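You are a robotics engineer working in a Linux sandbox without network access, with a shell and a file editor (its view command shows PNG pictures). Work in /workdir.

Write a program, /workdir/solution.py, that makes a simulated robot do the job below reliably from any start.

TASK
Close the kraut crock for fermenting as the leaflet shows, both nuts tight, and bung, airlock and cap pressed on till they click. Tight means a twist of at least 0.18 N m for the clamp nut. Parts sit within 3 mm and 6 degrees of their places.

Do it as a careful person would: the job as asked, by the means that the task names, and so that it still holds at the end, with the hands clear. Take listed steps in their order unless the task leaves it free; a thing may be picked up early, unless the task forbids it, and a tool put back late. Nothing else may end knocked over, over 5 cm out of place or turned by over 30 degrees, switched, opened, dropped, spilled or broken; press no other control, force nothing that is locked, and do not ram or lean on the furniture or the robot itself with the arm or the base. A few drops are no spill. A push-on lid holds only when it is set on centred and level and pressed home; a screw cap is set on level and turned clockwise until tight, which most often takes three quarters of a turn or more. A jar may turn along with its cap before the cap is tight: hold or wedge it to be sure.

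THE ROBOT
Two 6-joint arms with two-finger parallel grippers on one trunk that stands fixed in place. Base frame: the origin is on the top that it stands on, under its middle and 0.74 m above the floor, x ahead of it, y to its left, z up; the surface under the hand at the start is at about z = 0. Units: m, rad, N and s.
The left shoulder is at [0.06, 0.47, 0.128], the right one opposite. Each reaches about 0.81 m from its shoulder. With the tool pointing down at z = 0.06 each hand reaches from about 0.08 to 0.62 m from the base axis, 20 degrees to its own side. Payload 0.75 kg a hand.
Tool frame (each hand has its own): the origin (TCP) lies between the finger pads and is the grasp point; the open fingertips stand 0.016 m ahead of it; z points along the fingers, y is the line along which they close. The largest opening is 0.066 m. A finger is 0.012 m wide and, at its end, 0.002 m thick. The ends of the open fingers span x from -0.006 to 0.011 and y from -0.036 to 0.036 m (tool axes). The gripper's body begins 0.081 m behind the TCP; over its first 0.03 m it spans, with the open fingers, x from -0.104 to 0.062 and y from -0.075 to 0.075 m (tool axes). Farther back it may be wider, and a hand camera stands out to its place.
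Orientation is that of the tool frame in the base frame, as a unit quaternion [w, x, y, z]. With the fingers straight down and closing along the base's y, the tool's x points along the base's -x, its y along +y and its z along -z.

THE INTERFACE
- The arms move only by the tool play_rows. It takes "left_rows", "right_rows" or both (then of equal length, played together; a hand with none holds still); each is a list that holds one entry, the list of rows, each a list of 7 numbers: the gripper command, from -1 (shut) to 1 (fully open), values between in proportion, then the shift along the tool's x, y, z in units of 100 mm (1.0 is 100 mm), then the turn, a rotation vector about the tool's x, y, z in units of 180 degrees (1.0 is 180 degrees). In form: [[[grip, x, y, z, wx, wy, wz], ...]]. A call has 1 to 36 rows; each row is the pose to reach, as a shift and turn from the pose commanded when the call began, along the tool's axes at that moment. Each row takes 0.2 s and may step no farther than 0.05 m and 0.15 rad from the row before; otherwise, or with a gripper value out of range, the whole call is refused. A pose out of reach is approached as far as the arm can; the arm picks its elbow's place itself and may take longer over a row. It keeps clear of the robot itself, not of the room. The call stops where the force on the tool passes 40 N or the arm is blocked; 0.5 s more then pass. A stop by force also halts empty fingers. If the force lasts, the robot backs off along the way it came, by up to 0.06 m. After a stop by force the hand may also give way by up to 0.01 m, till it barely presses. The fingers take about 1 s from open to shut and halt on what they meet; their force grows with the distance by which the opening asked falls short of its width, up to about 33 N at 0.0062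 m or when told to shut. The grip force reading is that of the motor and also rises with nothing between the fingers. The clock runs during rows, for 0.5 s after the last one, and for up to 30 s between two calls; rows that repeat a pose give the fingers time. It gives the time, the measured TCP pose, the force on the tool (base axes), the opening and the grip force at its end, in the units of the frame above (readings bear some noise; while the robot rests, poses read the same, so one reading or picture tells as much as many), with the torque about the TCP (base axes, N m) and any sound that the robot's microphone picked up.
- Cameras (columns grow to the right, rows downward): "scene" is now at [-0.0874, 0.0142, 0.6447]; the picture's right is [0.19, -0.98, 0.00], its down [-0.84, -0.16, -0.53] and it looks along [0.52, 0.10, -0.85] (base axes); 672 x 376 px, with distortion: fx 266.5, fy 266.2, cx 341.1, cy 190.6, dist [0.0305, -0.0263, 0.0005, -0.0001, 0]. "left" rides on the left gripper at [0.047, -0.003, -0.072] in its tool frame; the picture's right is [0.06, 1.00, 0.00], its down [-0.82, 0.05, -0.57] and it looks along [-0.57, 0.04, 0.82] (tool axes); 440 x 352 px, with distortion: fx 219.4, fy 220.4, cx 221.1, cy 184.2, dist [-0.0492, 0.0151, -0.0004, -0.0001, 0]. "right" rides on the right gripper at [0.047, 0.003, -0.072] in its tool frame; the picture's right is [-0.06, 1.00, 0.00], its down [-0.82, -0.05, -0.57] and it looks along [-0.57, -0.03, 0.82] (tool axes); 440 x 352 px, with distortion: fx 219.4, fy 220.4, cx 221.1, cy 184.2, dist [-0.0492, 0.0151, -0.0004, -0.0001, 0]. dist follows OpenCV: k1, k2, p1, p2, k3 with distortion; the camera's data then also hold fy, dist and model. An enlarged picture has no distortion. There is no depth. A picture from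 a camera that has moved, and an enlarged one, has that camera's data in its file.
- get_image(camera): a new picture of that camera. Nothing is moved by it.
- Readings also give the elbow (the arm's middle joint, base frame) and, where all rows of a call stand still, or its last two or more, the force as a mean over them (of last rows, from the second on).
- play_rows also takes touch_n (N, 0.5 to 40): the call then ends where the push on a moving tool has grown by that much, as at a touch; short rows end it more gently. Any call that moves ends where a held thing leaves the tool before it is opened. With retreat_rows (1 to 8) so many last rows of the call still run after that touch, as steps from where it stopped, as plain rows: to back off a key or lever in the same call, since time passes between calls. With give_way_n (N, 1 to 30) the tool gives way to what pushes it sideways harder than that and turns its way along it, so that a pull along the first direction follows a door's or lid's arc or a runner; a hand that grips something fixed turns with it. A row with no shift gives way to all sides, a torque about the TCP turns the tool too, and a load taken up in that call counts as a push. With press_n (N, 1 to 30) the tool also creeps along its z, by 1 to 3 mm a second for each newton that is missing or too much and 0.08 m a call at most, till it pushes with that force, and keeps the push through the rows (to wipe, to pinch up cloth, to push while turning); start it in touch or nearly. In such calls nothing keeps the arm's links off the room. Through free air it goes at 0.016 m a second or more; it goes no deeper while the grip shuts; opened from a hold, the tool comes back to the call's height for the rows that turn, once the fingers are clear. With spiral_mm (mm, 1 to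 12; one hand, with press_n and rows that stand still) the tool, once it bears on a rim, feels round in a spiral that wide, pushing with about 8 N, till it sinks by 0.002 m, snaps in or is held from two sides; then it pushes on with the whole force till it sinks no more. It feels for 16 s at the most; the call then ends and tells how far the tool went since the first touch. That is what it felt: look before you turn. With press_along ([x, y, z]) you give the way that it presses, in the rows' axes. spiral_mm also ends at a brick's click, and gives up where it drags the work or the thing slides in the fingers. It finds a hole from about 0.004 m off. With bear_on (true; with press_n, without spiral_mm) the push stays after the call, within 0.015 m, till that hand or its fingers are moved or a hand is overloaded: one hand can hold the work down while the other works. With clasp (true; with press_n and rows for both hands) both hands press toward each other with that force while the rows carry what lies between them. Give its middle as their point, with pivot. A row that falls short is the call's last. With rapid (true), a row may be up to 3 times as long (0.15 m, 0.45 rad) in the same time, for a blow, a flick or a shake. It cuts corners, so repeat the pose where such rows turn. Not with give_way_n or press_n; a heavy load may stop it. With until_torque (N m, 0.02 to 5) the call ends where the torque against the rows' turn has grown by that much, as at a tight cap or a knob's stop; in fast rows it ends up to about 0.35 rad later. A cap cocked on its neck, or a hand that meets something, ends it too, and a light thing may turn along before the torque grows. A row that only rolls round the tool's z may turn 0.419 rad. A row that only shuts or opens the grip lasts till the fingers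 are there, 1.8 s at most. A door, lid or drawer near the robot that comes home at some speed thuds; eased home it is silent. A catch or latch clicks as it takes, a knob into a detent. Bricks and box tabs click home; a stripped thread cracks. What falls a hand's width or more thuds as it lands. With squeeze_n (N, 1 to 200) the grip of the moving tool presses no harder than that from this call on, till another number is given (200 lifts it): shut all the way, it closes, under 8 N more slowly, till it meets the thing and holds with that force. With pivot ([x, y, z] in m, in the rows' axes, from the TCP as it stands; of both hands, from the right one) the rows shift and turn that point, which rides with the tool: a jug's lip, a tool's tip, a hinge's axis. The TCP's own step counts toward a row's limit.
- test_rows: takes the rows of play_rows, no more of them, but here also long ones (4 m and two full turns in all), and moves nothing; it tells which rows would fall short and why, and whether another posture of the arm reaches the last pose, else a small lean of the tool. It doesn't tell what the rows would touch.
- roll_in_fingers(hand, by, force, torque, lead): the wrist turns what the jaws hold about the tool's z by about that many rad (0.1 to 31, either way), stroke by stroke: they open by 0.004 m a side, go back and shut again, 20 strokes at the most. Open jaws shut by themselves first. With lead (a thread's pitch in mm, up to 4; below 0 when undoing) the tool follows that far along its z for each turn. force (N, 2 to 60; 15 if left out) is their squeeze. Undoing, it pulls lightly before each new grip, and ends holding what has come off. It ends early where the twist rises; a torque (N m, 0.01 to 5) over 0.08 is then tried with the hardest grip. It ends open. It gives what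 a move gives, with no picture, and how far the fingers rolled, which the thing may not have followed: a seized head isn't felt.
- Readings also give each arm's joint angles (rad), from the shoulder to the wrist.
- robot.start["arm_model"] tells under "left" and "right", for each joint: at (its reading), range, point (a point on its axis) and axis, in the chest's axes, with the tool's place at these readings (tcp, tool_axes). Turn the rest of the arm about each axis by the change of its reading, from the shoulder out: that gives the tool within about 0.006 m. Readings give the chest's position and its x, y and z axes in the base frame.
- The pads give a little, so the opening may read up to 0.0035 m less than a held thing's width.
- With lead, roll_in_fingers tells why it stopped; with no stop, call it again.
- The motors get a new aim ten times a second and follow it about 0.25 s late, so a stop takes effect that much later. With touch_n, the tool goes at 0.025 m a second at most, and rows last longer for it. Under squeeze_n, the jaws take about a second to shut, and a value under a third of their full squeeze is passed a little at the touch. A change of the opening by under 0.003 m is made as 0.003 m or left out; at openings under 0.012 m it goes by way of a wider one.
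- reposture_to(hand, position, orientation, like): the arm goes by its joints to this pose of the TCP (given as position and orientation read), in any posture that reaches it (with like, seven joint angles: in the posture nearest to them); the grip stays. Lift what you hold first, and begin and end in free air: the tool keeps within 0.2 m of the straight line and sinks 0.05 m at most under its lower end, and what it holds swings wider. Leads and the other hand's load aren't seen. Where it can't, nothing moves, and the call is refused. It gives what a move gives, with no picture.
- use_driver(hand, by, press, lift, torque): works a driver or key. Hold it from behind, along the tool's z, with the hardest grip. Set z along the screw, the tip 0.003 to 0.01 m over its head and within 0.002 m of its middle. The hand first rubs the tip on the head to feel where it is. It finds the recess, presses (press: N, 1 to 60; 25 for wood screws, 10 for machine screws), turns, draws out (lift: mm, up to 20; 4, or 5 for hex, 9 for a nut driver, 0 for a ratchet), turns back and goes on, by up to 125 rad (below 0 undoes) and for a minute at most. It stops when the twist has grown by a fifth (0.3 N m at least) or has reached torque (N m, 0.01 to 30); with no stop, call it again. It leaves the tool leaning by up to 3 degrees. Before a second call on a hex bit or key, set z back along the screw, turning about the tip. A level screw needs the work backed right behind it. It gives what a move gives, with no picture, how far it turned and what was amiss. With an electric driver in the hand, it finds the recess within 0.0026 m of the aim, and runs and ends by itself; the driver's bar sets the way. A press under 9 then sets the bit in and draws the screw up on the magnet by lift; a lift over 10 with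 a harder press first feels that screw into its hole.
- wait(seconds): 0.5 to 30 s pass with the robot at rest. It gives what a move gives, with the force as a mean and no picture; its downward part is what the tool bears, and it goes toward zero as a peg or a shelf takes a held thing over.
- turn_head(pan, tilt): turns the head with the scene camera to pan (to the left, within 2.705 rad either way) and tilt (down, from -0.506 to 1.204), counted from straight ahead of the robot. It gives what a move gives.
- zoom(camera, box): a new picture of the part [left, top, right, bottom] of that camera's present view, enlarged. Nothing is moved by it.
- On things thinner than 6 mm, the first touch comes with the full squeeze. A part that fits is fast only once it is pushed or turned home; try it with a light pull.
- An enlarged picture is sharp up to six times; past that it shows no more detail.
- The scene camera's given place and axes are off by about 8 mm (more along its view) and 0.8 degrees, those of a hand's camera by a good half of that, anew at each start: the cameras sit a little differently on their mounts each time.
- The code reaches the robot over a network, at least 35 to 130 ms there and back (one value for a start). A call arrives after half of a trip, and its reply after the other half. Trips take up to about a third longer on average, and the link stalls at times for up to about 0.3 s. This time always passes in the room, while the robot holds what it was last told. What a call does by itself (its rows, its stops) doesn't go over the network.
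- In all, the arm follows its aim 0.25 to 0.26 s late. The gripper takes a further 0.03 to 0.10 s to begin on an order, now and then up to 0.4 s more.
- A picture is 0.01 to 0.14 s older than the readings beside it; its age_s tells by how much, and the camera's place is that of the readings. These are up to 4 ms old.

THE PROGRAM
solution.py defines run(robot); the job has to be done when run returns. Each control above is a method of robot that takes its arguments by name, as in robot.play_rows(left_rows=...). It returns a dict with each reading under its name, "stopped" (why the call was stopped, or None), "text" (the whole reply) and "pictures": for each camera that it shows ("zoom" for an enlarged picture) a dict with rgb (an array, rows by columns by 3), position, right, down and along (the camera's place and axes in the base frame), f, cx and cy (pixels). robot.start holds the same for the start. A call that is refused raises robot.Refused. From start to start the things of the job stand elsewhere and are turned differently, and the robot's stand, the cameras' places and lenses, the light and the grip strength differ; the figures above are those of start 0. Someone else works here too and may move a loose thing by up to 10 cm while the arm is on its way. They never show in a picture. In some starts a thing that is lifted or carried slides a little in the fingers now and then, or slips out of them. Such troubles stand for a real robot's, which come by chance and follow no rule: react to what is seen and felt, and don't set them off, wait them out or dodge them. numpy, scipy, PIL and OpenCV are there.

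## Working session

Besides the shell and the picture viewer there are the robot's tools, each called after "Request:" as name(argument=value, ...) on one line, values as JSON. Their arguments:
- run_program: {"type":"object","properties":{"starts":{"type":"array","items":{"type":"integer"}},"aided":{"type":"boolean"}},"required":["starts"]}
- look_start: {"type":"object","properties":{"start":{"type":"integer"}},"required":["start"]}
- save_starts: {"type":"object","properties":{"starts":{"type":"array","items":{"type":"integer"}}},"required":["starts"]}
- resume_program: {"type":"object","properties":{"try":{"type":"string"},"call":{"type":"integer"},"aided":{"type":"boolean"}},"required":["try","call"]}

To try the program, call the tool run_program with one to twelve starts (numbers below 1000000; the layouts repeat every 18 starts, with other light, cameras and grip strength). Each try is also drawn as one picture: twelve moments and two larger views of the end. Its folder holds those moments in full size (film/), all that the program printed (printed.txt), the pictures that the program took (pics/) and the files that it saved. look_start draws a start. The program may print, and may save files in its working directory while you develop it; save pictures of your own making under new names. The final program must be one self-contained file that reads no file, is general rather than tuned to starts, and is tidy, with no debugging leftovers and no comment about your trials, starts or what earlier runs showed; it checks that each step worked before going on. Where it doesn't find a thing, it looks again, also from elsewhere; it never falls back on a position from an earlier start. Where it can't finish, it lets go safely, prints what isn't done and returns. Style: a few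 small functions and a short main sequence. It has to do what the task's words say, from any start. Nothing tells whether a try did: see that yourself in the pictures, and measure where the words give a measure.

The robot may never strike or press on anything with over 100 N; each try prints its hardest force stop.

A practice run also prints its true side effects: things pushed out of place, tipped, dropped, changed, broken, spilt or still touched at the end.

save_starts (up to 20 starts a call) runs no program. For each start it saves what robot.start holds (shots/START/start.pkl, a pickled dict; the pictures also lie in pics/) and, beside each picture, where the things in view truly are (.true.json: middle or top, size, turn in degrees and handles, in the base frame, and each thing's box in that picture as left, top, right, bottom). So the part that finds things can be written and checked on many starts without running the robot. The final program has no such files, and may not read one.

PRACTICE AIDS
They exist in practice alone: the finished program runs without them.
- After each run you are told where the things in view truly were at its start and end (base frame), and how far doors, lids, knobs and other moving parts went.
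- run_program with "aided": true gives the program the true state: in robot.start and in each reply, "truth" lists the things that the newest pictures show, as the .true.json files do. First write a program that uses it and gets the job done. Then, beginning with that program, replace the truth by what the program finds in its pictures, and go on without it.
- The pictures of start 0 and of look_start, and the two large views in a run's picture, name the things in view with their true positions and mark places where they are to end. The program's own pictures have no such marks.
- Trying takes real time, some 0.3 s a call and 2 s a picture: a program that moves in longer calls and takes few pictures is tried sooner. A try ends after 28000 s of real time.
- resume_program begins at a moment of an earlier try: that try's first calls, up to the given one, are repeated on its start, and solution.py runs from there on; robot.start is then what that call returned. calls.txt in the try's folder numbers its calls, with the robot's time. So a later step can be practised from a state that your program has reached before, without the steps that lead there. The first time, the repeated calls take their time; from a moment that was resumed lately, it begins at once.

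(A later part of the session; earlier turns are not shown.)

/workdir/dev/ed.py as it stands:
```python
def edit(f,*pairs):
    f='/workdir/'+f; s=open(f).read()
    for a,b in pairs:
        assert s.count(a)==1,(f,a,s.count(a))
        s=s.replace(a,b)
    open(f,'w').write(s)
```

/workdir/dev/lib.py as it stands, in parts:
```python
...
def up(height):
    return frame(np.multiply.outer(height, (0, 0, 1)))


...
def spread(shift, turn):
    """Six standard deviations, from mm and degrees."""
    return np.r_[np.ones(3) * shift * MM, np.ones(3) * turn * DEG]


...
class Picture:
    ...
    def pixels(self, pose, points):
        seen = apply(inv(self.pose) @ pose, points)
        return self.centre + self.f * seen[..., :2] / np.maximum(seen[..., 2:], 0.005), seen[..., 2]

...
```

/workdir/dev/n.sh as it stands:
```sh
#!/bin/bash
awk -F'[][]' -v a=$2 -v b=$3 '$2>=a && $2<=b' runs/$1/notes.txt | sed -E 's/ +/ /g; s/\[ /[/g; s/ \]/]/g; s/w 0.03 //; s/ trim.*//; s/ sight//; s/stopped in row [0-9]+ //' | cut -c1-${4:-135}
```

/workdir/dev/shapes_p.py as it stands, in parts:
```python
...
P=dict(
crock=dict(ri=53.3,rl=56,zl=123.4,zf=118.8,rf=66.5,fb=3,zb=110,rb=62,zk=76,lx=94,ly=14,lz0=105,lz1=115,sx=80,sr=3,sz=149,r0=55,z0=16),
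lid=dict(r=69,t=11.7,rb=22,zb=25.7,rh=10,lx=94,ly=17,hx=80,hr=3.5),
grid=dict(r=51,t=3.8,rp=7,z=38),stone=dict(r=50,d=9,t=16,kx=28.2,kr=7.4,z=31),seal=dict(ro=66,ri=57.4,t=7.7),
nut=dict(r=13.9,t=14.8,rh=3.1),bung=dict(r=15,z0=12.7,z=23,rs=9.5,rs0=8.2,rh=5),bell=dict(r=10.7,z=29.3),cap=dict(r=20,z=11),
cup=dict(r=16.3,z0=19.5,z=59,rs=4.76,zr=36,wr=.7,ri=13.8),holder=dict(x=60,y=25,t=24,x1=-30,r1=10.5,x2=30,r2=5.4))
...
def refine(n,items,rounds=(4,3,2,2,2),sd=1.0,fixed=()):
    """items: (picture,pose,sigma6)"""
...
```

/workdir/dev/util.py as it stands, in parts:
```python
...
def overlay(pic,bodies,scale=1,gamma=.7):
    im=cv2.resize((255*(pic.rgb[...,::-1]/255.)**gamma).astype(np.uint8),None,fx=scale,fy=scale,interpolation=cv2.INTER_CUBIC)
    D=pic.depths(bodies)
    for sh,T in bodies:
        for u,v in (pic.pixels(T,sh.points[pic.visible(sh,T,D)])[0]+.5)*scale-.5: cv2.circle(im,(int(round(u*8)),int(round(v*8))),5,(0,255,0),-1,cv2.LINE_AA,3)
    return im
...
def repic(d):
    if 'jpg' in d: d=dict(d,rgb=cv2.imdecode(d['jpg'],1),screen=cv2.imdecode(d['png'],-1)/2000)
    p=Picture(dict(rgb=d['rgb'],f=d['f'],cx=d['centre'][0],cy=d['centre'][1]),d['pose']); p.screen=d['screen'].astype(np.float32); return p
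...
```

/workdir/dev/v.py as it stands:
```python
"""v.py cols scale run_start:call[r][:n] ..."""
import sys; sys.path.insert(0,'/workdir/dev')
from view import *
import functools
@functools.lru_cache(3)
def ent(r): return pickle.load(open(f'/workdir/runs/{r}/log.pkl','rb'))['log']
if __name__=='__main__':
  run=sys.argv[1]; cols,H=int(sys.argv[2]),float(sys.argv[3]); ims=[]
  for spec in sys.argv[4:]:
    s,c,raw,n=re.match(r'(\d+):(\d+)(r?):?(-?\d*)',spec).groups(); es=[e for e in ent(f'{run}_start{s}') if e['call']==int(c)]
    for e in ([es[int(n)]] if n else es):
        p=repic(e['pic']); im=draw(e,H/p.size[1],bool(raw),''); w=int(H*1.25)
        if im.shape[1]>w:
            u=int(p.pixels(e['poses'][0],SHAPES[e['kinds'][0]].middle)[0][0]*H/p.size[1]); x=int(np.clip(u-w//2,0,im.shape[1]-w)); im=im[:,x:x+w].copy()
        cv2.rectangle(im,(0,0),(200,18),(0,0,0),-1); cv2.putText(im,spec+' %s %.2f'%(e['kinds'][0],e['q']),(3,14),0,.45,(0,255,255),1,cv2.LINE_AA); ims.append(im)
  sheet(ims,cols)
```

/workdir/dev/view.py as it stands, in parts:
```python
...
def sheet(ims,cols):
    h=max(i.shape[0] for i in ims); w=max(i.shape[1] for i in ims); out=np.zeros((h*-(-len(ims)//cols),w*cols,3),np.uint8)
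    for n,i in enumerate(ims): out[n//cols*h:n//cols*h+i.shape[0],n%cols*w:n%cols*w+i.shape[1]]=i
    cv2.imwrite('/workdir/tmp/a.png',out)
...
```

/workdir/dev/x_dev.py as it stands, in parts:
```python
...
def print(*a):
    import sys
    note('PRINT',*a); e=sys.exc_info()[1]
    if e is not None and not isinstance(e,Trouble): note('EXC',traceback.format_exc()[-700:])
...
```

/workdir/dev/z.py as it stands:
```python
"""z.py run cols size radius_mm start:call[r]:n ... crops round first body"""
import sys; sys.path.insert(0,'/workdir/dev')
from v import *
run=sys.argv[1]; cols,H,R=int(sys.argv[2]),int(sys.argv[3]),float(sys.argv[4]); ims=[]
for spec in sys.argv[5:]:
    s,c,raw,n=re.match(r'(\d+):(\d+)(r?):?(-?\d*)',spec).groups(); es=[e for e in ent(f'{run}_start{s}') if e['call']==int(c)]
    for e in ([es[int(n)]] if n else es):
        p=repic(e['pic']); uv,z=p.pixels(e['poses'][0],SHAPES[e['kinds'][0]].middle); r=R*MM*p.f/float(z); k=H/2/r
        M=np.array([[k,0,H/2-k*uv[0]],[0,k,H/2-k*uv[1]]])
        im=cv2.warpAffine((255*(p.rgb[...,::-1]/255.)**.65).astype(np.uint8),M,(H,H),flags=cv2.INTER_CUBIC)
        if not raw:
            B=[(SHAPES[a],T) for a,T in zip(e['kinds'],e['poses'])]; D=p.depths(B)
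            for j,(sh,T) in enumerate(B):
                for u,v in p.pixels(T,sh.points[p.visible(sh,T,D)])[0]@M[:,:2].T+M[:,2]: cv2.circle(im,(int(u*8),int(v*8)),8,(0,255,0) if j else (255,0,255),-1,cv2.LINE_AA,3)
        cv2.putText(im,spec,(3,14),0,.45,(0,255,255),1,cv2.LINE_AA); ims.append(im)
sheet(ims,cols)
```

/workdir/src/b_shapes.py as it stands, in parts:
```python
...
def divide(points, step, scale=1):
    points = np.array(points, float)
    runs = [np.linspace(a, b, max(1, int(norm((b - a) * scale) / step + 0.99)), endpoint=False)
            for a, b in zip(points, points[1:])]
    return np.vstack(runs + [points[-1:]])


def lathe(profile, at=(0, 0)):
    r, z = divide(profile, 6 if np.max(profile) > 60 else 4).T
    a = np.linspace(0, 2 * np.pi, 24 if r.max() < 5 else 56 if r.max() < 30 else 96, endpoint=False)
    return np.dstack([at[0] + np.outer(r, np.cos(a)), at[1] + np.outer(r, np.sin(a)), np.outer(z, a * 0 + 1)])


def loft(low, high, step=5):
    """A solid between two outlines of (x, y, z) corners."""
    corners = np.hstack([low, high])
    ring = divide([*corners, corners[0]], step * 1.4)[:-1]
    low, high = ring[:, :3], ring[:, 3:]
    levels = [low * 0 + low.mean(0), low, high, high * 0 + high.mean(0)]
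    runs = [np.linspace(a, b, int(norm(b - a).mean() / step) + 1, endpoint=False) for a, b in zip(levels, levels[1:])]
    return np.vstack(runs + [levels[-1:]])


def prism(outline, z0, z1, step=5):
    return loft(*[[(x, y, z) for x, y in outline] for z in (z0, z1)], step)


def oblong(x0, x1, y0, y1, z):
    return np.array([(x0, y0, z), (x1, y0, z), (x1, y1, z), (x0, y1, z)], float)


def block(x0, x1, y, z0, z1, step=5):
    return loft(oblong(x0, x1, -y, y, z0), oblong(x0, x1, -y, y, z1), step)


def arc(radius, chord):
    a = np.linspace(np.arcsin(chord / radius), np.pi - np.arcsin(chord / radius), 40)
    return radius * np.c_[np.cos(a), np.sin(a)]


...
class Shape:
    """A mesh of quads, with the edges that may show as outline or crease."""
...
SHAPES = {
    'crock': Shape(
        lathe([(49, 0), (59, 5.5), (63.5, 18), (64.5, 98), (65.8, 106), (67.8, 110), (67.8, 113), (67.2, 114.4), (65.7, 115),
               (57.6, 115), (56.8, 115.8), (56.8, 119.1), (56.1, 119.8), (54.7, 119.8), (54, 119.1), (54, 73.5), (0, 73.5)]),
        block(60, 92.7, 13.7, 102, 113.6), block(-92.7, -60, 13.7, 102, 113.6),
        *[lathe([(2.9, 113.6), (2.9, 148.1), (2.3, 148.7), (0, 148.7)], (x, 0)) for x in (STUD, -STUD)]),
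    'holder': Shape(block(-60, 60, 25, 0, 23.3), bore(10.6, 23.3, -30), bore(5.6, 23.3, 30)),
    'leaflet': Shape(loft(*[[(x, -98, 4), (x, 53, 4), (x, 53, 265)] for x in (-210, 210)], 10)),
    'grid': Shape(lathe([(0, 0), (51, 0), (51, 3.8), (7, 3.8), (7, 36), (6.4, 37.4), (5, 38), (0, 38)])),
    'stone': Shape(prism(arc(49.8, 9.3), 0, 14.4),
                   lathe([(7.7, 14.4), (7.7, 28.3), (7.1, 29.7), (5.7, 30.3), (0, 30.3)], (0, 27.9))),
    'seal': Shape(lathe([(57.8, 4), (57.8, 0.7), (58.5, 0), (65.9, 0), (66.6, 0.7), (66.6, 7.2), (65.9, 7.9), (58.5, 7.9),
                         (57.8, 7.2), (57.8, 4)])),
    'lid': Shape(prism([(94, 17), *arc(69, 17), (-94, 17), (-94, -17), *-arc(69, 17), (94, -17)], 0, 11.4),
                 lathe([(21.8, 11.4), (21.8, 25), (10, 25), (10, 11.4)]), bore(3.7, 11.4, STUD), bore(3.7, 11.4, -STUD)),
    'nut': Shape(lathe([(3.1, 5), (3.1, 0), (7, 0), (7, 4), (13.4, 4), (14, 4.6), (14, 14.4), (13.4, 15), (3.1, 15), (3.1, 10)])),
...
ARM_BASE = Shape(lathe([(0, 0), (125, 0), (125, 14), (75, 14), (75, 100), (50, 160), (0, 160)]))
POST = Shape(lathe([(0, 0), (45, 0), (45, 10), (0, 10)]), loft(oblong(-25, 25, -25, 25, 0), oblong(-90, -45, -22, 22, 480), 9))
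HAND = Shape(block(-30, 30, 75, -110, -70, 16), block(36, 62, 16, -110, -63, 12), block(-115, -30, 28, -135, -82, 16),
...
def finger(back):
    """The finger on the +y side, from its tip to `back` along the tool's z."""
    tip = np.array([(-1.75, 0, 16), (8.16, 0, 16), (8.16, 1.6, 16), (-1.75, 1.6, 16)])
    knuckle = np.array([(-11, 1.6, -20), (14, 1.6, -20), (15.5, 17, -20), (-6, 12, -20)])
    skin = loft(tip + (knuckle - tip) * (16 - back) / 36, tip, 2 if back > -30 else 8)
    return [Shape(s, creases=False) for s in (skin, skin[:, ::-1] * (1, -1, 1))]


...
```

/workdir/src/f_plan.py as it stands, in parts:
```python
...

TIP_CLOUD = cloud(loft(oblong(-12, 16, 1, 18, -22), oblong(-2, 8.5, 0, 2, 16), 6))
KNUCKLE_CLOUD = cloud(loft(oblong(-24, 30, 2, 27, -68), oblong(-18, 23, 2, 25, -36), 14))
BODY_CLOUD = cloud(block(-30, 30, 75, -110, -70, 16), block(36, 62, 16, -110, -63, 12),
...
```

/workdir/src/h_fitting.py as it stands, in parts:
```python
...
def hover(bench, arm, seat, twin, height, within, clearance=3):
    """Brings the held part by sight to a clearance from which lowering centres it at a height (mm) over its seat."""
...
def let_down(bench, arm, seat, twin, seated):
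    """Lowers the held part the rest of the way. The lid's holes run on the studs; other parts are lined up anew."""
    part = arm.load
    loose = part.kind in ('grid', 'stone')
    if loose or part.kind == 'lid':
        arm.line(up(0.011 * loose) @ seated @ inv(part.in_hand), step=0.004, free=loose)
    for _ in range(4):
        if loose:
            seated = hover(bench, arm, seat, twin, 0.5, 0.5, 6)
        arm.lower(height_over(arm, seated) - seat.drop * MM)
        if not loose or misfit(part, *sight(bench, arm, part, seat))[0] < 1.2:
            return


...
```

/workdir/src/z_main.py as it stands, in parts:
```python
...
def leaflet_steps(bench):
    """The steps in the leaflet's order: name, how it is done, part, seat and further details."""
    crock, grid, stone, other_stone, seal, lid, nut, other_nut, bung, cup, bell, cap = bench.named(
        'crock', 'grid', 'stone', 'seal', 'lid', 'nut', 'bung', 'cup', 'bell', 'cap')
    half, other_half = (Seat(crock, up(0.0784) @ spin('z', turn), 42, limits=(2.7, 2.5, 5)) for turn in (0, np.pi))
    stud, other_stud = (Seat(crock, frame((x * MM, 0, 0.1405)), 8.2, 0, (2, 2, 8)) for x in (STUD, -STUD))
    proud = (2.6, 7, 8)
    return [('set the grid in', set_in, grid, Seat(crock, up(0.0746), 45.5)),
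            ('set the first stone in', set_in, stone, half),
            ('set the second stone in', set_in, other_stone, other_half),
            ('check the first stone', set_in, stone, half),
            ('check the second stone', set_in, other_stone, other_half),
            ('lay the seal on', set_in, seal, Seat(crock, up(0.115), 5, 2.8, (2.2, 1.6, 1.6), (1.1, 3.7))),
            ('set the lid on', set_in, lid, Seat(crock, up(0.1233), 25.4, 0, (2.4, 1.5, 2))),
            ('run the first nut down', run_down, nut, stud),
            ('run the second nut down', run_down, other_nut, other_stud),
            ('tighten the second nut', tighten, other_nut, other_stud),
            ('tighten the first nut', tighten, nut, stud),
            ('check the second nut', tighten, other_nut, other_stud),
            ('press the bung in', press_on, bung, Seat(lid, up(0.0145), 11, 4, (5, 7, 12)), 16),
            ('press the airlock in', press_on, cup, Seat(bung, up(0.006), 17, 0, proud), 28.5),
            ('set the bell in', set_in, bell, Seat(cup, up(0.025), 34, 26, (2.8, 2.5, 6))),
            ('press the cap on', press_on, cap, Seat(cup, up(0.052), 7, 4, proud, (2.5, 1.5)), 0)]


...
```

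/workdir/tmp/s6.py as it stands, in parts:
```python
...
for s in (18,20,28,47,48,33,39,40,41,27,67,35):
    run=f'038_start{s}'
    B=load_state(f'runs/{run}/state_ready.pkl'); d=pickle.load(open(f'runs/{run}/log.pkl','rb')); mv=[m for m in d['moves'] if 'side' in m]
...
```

```bash
cd /workdir && for s in 39 41 20 27 40 35 67; do grep -B4 "saved stone" runs/039_start$s/notes.txt | grep -v "^--" | grep -v saved | sed -E 's/ +/ /g; s/\[ /[/g; s/ \]/]/g; s/ trim.*//; s/ sight stone//; s/ [0-9.]+ [0-9.]+ own / /' | awk -v s=$s '{printf "%s %s\n", s, $0}' | awk 'NR%4!=1'; done
```

```text
39 [173] l 0.86/1.00 [0.1 29.6 104.2] true [0.4 29.3 105.] 1 mis [0.1 10.7 0.5]
39 [182] l 0.76/0.92 [-0.3 29.3 94.7] true [-0.6 29.1 95.] 1 mis [0.4 1.1 0.8]
39 [188] l 0.90/0.92 [-0.7 28.8 94.] true [-1.4 28. 94.] 0 mis [1. 0.5 0.6]
39 [309] l 0.83/0.82 [0.3 -30.3 101.3] true [-0.3 -30.3 102.] 0 mis [0.9 7.7 0.8]
39 [322] l 0.75/0.87 [-0.7 -29.4 94.] true [-1.4 -29.4 94.] 0 mis [0.7 0.5 0.7]
39 [328] l 0.92/0.86 [-0.4 -28.5 94.6] true [-0.6 -28.3 94.] 0 mis [1.1 1.1 0.8]
41 [245] r 0.59/0.77 [0.1 30.2 106.] true [-1. 30. 106.] 1 mis [0.6 12.5 0.3]
41 [255] r 0.57/0.51 [0.1 29.3 94.4] true [-0.6 28.6 95.] 0 mis [0.2 0.9 0.5]
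41 [261] r 0.94/0.92 [-0.7 29.6 93.2] true [-1.5 29.1 94.] 0 mis [0.7 -0.3 1.7]
41 [335] r 0.81/0.88 [1.1 -30.4 100.9] true [1.9 -30.5 101.] 1 mis [1.4 7.4 0.9]
41 [344] r 0.93/1.00 [-0. -29.3 95.1] true [0.2 -29.5 95.] 1 mis [0.2 1.6 1.1]
41 [350] r 0.55/0.98 [0.5 -29.1 94.7] true [1.5 -29.1 94.] 0 mis [0.7 1.2 1.4]
20 [184] l 0.80/0.00 [0.2 29.4 99.4] true [0. 29. 100.] 1 mis [0.2 5.9 0.7]
20 [190] l 0.65/0.00 [-0.1 30.2 95.1] true [0. 30. 95.] 0 mis [0.7 1.5 0.8]
20 [196] l 0.92/0.72 [0.1 30.5 93.3] true [0. 30. 94.] 0 mis [0.9 -0.3 2.1]
20 [250] l 0.87/1.00 [-1. -30.7 102.7] true [-1. -31. 103.] 0 mis [1.5 9.1 0.5]
20 [261] l 0.94/0.75 [-0.7 -30. 94.5] true [-1. -30. 95.] 0 mis [0.9 0.9 1.]
20 [267] l 0.63/1.00 [-1. -30.1 94.4] true [-1. -30. 94.] 0 mis [1.2 0.8 1.3]
27 [184] l 0.90/0.46 [-1. 29.5 107.3] true [-1.5 29. 107.] 1 mis [1. 13.7 0.7]
27 [195] l 0.66/0.30 [-0.6 29.1 94.9] true [-0.4 28.1 94.] 0 mis [0.7 1.4 0.5]
27 [201] l 0.92/0.87 [0.9 27.6 93.1] true [0.6 27.2 94.] 0 mis [2.1 -0.5 1.1]
27 [244] l 0.89/0.62 [-1.5 -30.9 107.9] true [-1.3 -31.2 108.] 1 mis [2. 14.3 2.2]
27 [253] l 0.70/0.46 [-0.5 -29.7 94.8] true [-0.4 -30.1 95.] 1 mis [0.5 1.3 0.8]
27 [259] l 0.65/0.61 [-0.1 -30. 94.2] true [-0.4 -30.1 94.] 0 mis [0.5 0.6 0.5]
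40 [199] l 0.68/0.41 [-1.5 30.6 94.8] true [-1.6 30.6 94.] 0 mis [1.9 1.3 1.1]
40 [208] l 0.73/0.27 [-0.3 29.6 95.1] true [-1.2 29.7 95.] 0 mis [0.3 1.5 1.3]
40 [214] l 0.92/0.82 [-0.9 30.7 94.3] true [-1.2 29.7 94.] 0 mis [1.4 0.8 0.7]
40 [290] l 0.88/0.90 [-0.5 -28.9 107.7] true [-1. -29.5 107.] 2 mis [0.8 14.1 0.4]
40 [298] l 0.75/0.87 [-0.1 -29.7 94.9] true [-1. -29.5 95.] 1 mis [0.2 1.3 0.3]
40 [304] l 0.82/0.94 [0. -30.4 94.1] true [-0.6 -30.5 94.] 0 mis [0.8 0.5 0.5]
35 [200] l 0.85/0.15 [-0.5 30.1 102.6] true [-1. 29.1 103.] 1 mis [0.7 9.1 0.7]
35 [210] l 0.71/0.15 [-0.7 29.3 94.3] true [-1. 28.1 95.] 1 mis [0.8 0.8 0.5]
35 [216] l 0.97/0.87 [-1.3 29. 93.8] true [-2. 28.1 94.] 0 mis [1.4 0.2 0.4]
35 [285] l 0.93/0.93 [-0.7 -29.6 94.4] true [-1. -29. 94.] 0 mis [0.8 0.9 0.8]
35 [292] l 0.97/0.97 [-0.8 -29.8 94.3] true [-1. -29. 95.] 0 mis [0.9 0.8 0.9]
35 [298] l 0.92/0.88 [-1.6 -30.4 94.6] true [-1. -30. 94.] 0 mis [1.8 1.1 0.9]
67 [174] l 0.95/0.00 [-0.7 30.4 102.1] true [0. 30. 102.] 2 mis [1.1 8.6 0.9]
67 [188] l 0.79/0.00 [-0.6 29.3 94.1] true [0. 29. 94.] 0 mis [0.7 0.6 0.6]
67 [194] l 0.93/0.84 [-0.4 28.6 93.7] true [-1. 29. 94.] 0 mis [1. 0.1 1.]
67 [275] l 0.87/0.96 [-1.7 -29.8 94.2] true [-1. -29. 94.] 0 mis [1.7 0.6 0.7]
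67 [285] l 0.98/0.92 [-0.2 -29. 94.] true [0. -28. 94.] 0 mis [0.5 0.5 0.7]
67 [291] l 0.88/0.94 [-0.2 -28.9 94.3] true [0. -28. 94.] 0 mis [0.6 0.7 0.7]
```

```bash
cd /workdir && python3 - <<'E'
import sys; sys.path.insert(0,'dev')
from ed import edit
edit('src/b_shapes.py',
('''def loft(low, high, step=5):
    """A solid between two outlines of (x, y, z) corners."""
    corners = np.hstack([low, high])
    ring = divide([*corners, corners[0]], step * 1.4)[:-1]
    low, high = ring[:, :3], ring[:, 3:]
    levels = [low * 0 + low.mean(0), low, high, high * 0 + high.mean(0)]
''','''def loft(*outlines, step=5):
    """A solid through outlines of (x, y, z) corners, from the lowest up."""
    corners = np.hstack(outlines)
    rings = np.hsplit(divide([*corners, corners[0]], step * len(outlines) ** 0.5)[:-1], len(outlines))
    levels = [rings[0] * 0 + rings[0].mean(0), *rings, rings[-1] * 0 + rings[-1].mean(0)]
'''),
('''def prism(outline, z0, z1, step=5):
    return loft(*[[(x, y, z) for x, y in outline] for z in (z0, z1)], step)
''','''def at_height(outline, z):
    return [(x, y, z) for x, y in outline]
'''),
("oblong(x0, x1, -y, y, z1), step)","oblong(x0, x1, -y, y, z1), step=step)"),
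("""def arc(radius, chord):
    a = np.linspace(np.arcsin(chord / radius), np.pi - np.arcsin(chord / radius), 40)""","""def arc(radius, chord, corners=40):
    a = np.linspace(np.arcsin(chord / radius), np.pi - np.arcsin(chord / radius), corners)"""),
("for x in (-210, 210)], 10))","for x in (-210, 210)], step=10))"),
("""    'stone': Shape(prism(arc(49.8, 9.3), 0, 14.4),
                   lathe([(7.7, 14.4), (7.7, 28.3), (7.1, 29.7), (5.7, 30.3), (0, 30.3)], (0, 27.9))),
""","""    'stone': Shape(loft(*[at_height(arc(50 - bevel, 9.15 + bevel, 15), z) for bevel, z in ((0.9, 0), (0, 0.9), (0, 14.25), (0.75, 15))]),
                   lathe([(7.75, 15), (7.75, 27.9), (7, 29.7), (5.15, 30.5), (0, 30.5)], (0, 28.15))),
"""),
("""    'lid': Shape(prism([(94, 17), *arc(69, 17), (-94, 17), (-94, -17), *-arc(69, 17), (94, -17)], 0, 11.4),
""","""    'lid': Shape(loft(*[at_height([(94, 17), *arc(69, 17), (-94, 17), (-94, -17), *-arc(69, 17), (94, -17)], z) for z in (0, 11.4)]),
"""),
("oblong(-90, -45, -22, 22, 480), 9))","oblong(-90, -45, -22, 22, 480), step=9))"),
("tip, 2 if back > -30 else 8)","tip, step=2 if back > -30 else 8)"))
edit('src/f_plan.py',("0, 2, 16), 6))","0, 2, 16), step=6))"),("25, -36), 14))","25, -36), step=14))"))
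edit('src/z_main.py',("42, limits=(2.7, 2.5, 5))","42, 0.5, (2.4, 2.5, 5))"))
edit('src/h_fitting.py',("hover(bench, arm, seat, twin, 0.5, 0.5, 6)","hover(bench, arm, seat, twin, 1, 0.5, 6)"))
E
grep -n "prism" src/*.py; python3 build.py dev/x_dev.py dev/x_t.py && python3 -c "
import sys; sys.path.insert(0,'dev'); from lib import *
for k,s in SHAPES.items(): print(k,len(s.quads),len(s.points),(s.middle*1e3).round(1),round(s.area*1e6))
s=SHAPES['stone']; print((s.normals[:,2]>.9).sum(), s.quads[s.normals[:,2]>.9][:,0,2].min())"
```

```text
crock 5660 5552 [ 0.   0.  74.4] 16275
holder 1924 380 [ 0.   0.  11.7] 6042
leaflet 4662 277 [  0.  -22.5 134.5] 63420
grid 3648 1728 [ 0.  0. 19.] 8165
stone 1360 795 [ 0.  29.6 15.2] 3183
seal 1152 1536 [0. 0. 4.] 3437
lid 4540 1188 [ 0.   0.  12.5] 17891
nut 896 1008 [0.  0.  7.5] 584
bung 1008 896 [ 0.   0.  11.6] 636
cup 1960 2072 [ 0.   0.  29.5] 272
bell 840 672 [ 0.   0.  14.6] 362
cap 784 392 [0.  0.  5.6] 1235
504 0.015
```

```bash
cd /workdir && dev/n.sh 038_start20 1560 1760 130; python3 dev/z.py 038 4 420 45 20:1606:0 20:1606:1 20:1610:0 20:1610:1 20:1628:0 20:1628:1 41:3185:0 41:3185:1
```

```text
[1574] picked cup right cost 6.6 lean 10 w 31.9 [-0.2 0.6 0.4 0.5 0.1 -0.]
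[1604] picked cup right cost 5.4 lean 50 w 32.2 [4.6 -0.3 1.7 -0. 0.5 0.7]
[1610] cup r 0.78 0.79 own 0.86/0.35 [2.8 1.9 200.2] true [-0.6 2.9 200.] 4 mis [3.5 27.2 6.2]
[1614] cup r 0.8 0.81 own 0.89/0.45 [-0.2 0.5 199.1] true [-3.1 0.4 200.] 7 mis [0.7 26.1 0.7]
[1628] cup r 0.77 0.78 own 0.82/0.33 [3.3 1. 188.1] true [-1.2 0.8 189.] 9 mis [3.5 15.1 1.]
[1631] cup r 0.78 0.8 own 0.80/0.40 [1.8 1.5 198.3] true [-2.3 1.6 199.] 9 mis [2.4 25.3 1.]
[1635] cup r 0.8 0.8 own 0.80/0.41 [-0.3 0.9 195.4] true [-4.1 0.2 196.] 9 mis [1.1 22.4 0.3]
[1644] cup r 0.79 0.81 own 0.75/0.40 [0.2 0.7 188.7] true [-3.1 0.4 189.] 9 mis [0.9 15.7 0.6]
[1647] cup r 0.76 0.8 own 0.77/0.37 [-2.3 1.1 199.4] true [-5.3 1. 200.] 10 mis [2.6 26.4 0.6]
[1650] cup r 0.78 0.81 own 0.78/0.37 [-0.4 -1.7 197.8] true [-3.7 -1.7 198.] 9 mis [1.6 24.9 0.2]
[1663] cup r 0.82 0.8 own 0.84/0.42 [0.5 0.5 188.3] true [-3.1 0.4 189.] 9 mis [0.8 15.3 0.6]
[1666] cup r 0.8 0.8 own 0.82/0.39 [-1.1 1.8 197.5] true [-5.3 1. 198.] 9 mis [2.2 24.5 0.4]
[1669] cup r 0.8 0.81 own 0.83/0.45 [-1.8 1. 202.2] true [-5.3 1. 203.] 9 mis [2.1 29.2 0.6]
[1676] cup r 0.82 0.79 own 0.84/0.40 [-1.3 0.8 191.8] true [-5.1 0. 193.] 9 mis [1.6 18.7 0.4]
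[1691] cup r 0.78 0.8 own 0.80/0.36 [1.8 -0.1 188.3] true [-2.9 -0.6 189.] 10 mis [1.8 15.3 0.5]
[1692] PRINT trying again: the cup does not go in
[1739] picked cup left cost 1.6 lean 14 w 32.2 [-0.4 -0.7 2.5 -1.9 0.3 0.5]
[1743] cup l 0.86 0.84 own 0.86/0.46 [0.5 1.7 205.1] true [0.6 2.2 205.] 0 mis [2. 32.1 0.3]
[1746] cup l 0.89 0.83 own 0.87/0.32 [2.4 0.1 198.8] true [2.2 -0.6 198.] 0 mis [2.4 25.8 0.2]
[1753] cup l 0.87 0.85 own 0.85/0.45 [0.8 0.8 193.3] true [1. 0.2 193.] 0 mis [1.3 20.3 0.2]Traceback (most recent call last):
  File "/workdir/dev/z.py", line 7, in <module>
    for e in ([es[int(n)]] if n else es):
               ~~^^^^^^^^
IndexError: list index out of range
```

View /workdir/tmp/a.png

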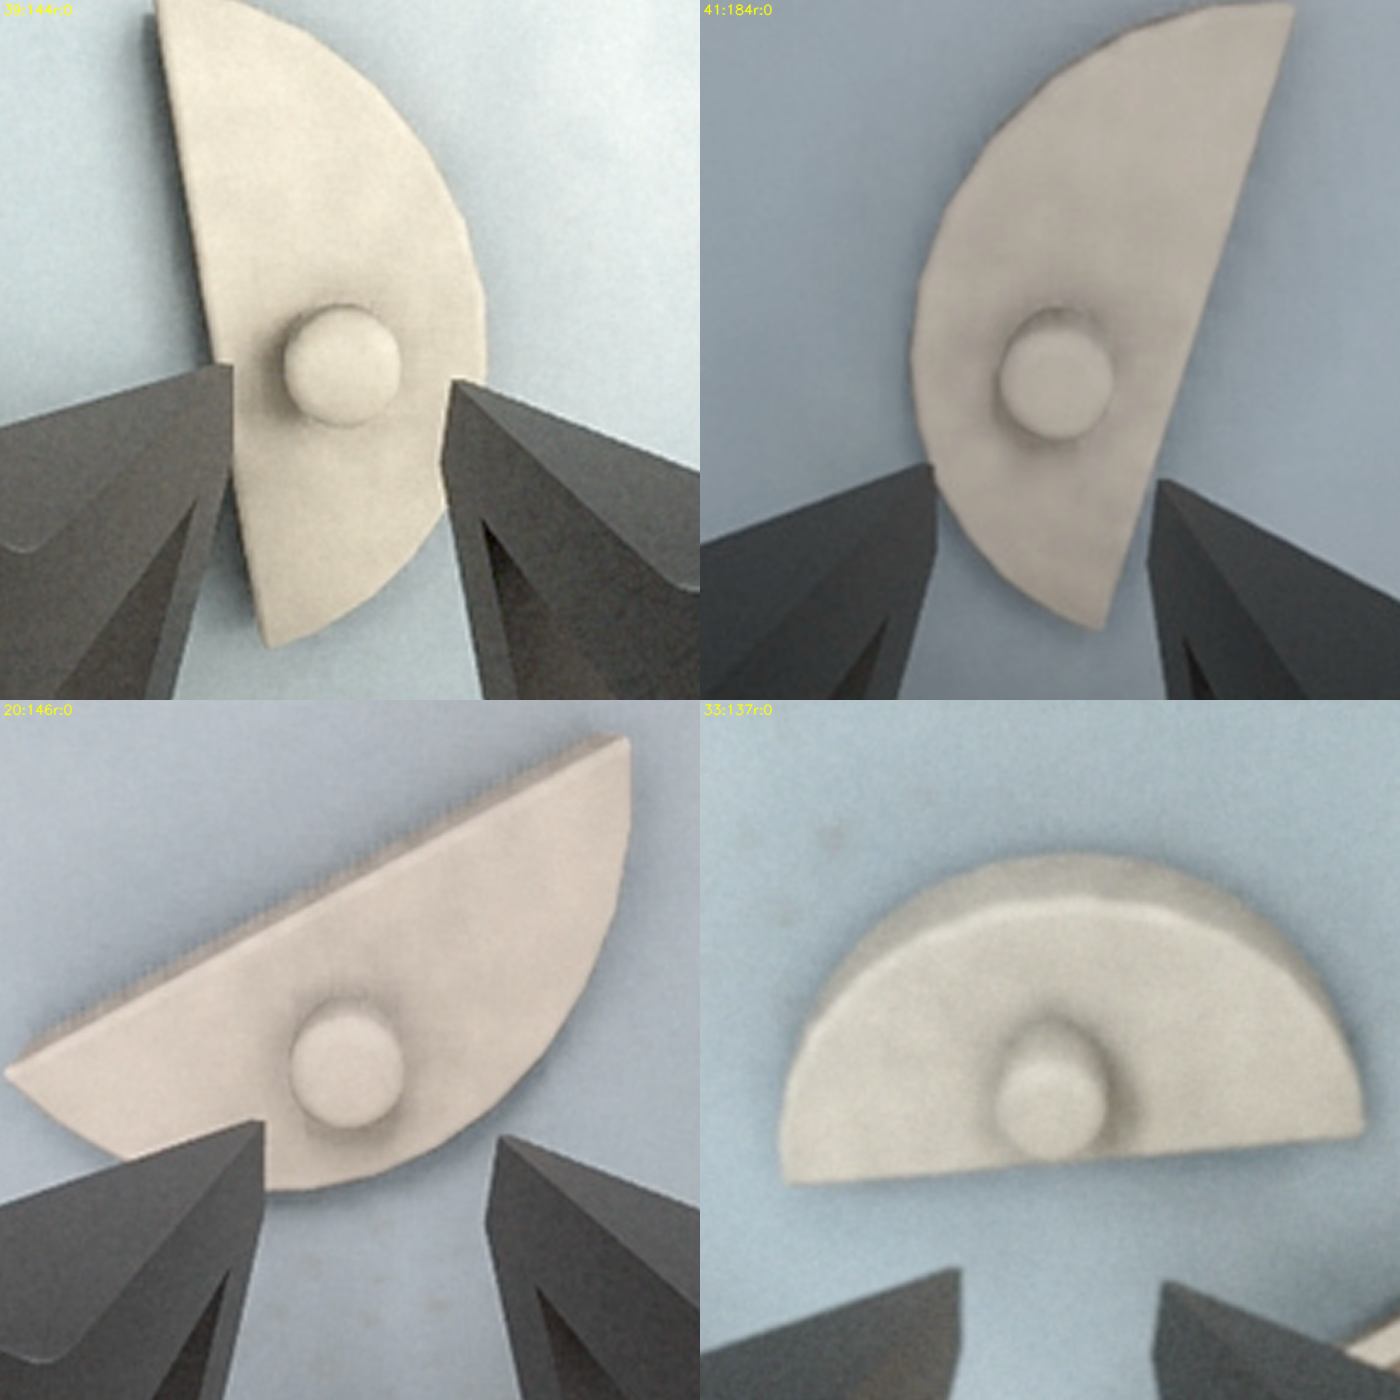

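```bash
cd /workdir && python3 dev/z.py 038 3 460 45 20:1604:0 20:1610:0 20:1610:1 20:1628:0 20:1628r:0 20:1628:1
```

```text
(no output)
```

View /workdir/tmp/a.png

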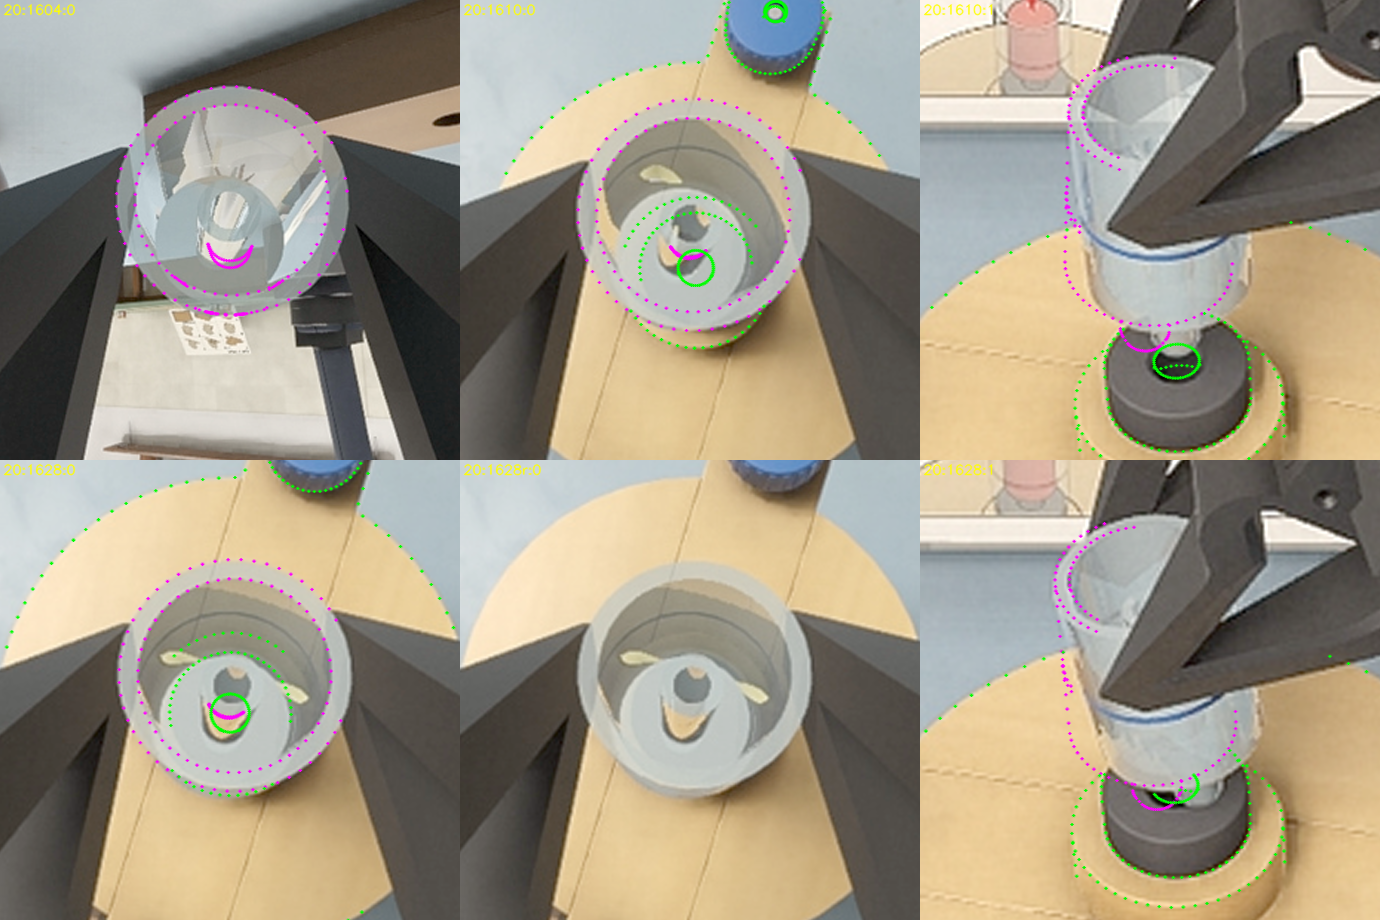

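```bash
cd /workdir && cat > tmp/cu1.py <<'E'
import sys; sys.path.insert(0,'dev')
from shapes_p import *
import shapes_p as sp
from v import ent,sheet
def cup2(r,z,ri,rf,zf,rt,zt,rh): return Shape(lathe([(0,0),(4,0),(4.95,2),(4.95,19.2),(r-1,19.2),(r,20.2),(r,z),(ri,z),(rf,zf),(rt,zf),(rt,zt),(rh,zt),(rh,zt-4)]))
sp.cup2=cup2; P['cup2']=dict(r=16.5,z=59,ri=13.8,rf=13.8,zf=23,rt=4.7,zt=48,rh=3.2); SHAPES['cup2']=SHAPES['cup']
items=[]
for s in (18,20,28,47,48,33,40,41,67,35):
    E=[e for e in ent(f'038_start{s}') if e['kinds'][0]=='cup' and e['tag']=='sight' and e['pic']['pose'][2,3]<.4]
    for e in E[-1:]+E[-4:-3]: items.append((repic(e['pic']),e['poses'][0],spread(2,1)))
R=refine('cup2',items,rounds=(6,5,4,3,2,2),sd=2.0,fixed=('r','z'))
ims=[]
for (p,_,_),b in list(zip(items,R))[:12]:
    im=overlay(p,b,3); uv,z=p.pixels(b[0][1],np.array([0,0,.05])); k=int(.025*p.f/z*3); u,v=(uv*3).astype(int)
    im=cv2.copyMakeBorder(im,k,k,k,k,0)[v:v+2*k,u:u+2*k]; ims.append(cv2.resize(im,(340,340),interpolation=cv2.INTER_AREA))
sheet(ims,4)
E
python3 tmp/cu1.py
```

```text
cup2 20 q 0.86 r=16.51 z=59.01 ri=13.70 rf=13.63 zf=20.96? rt=4.96 zt=51.13? rh=2.88
```

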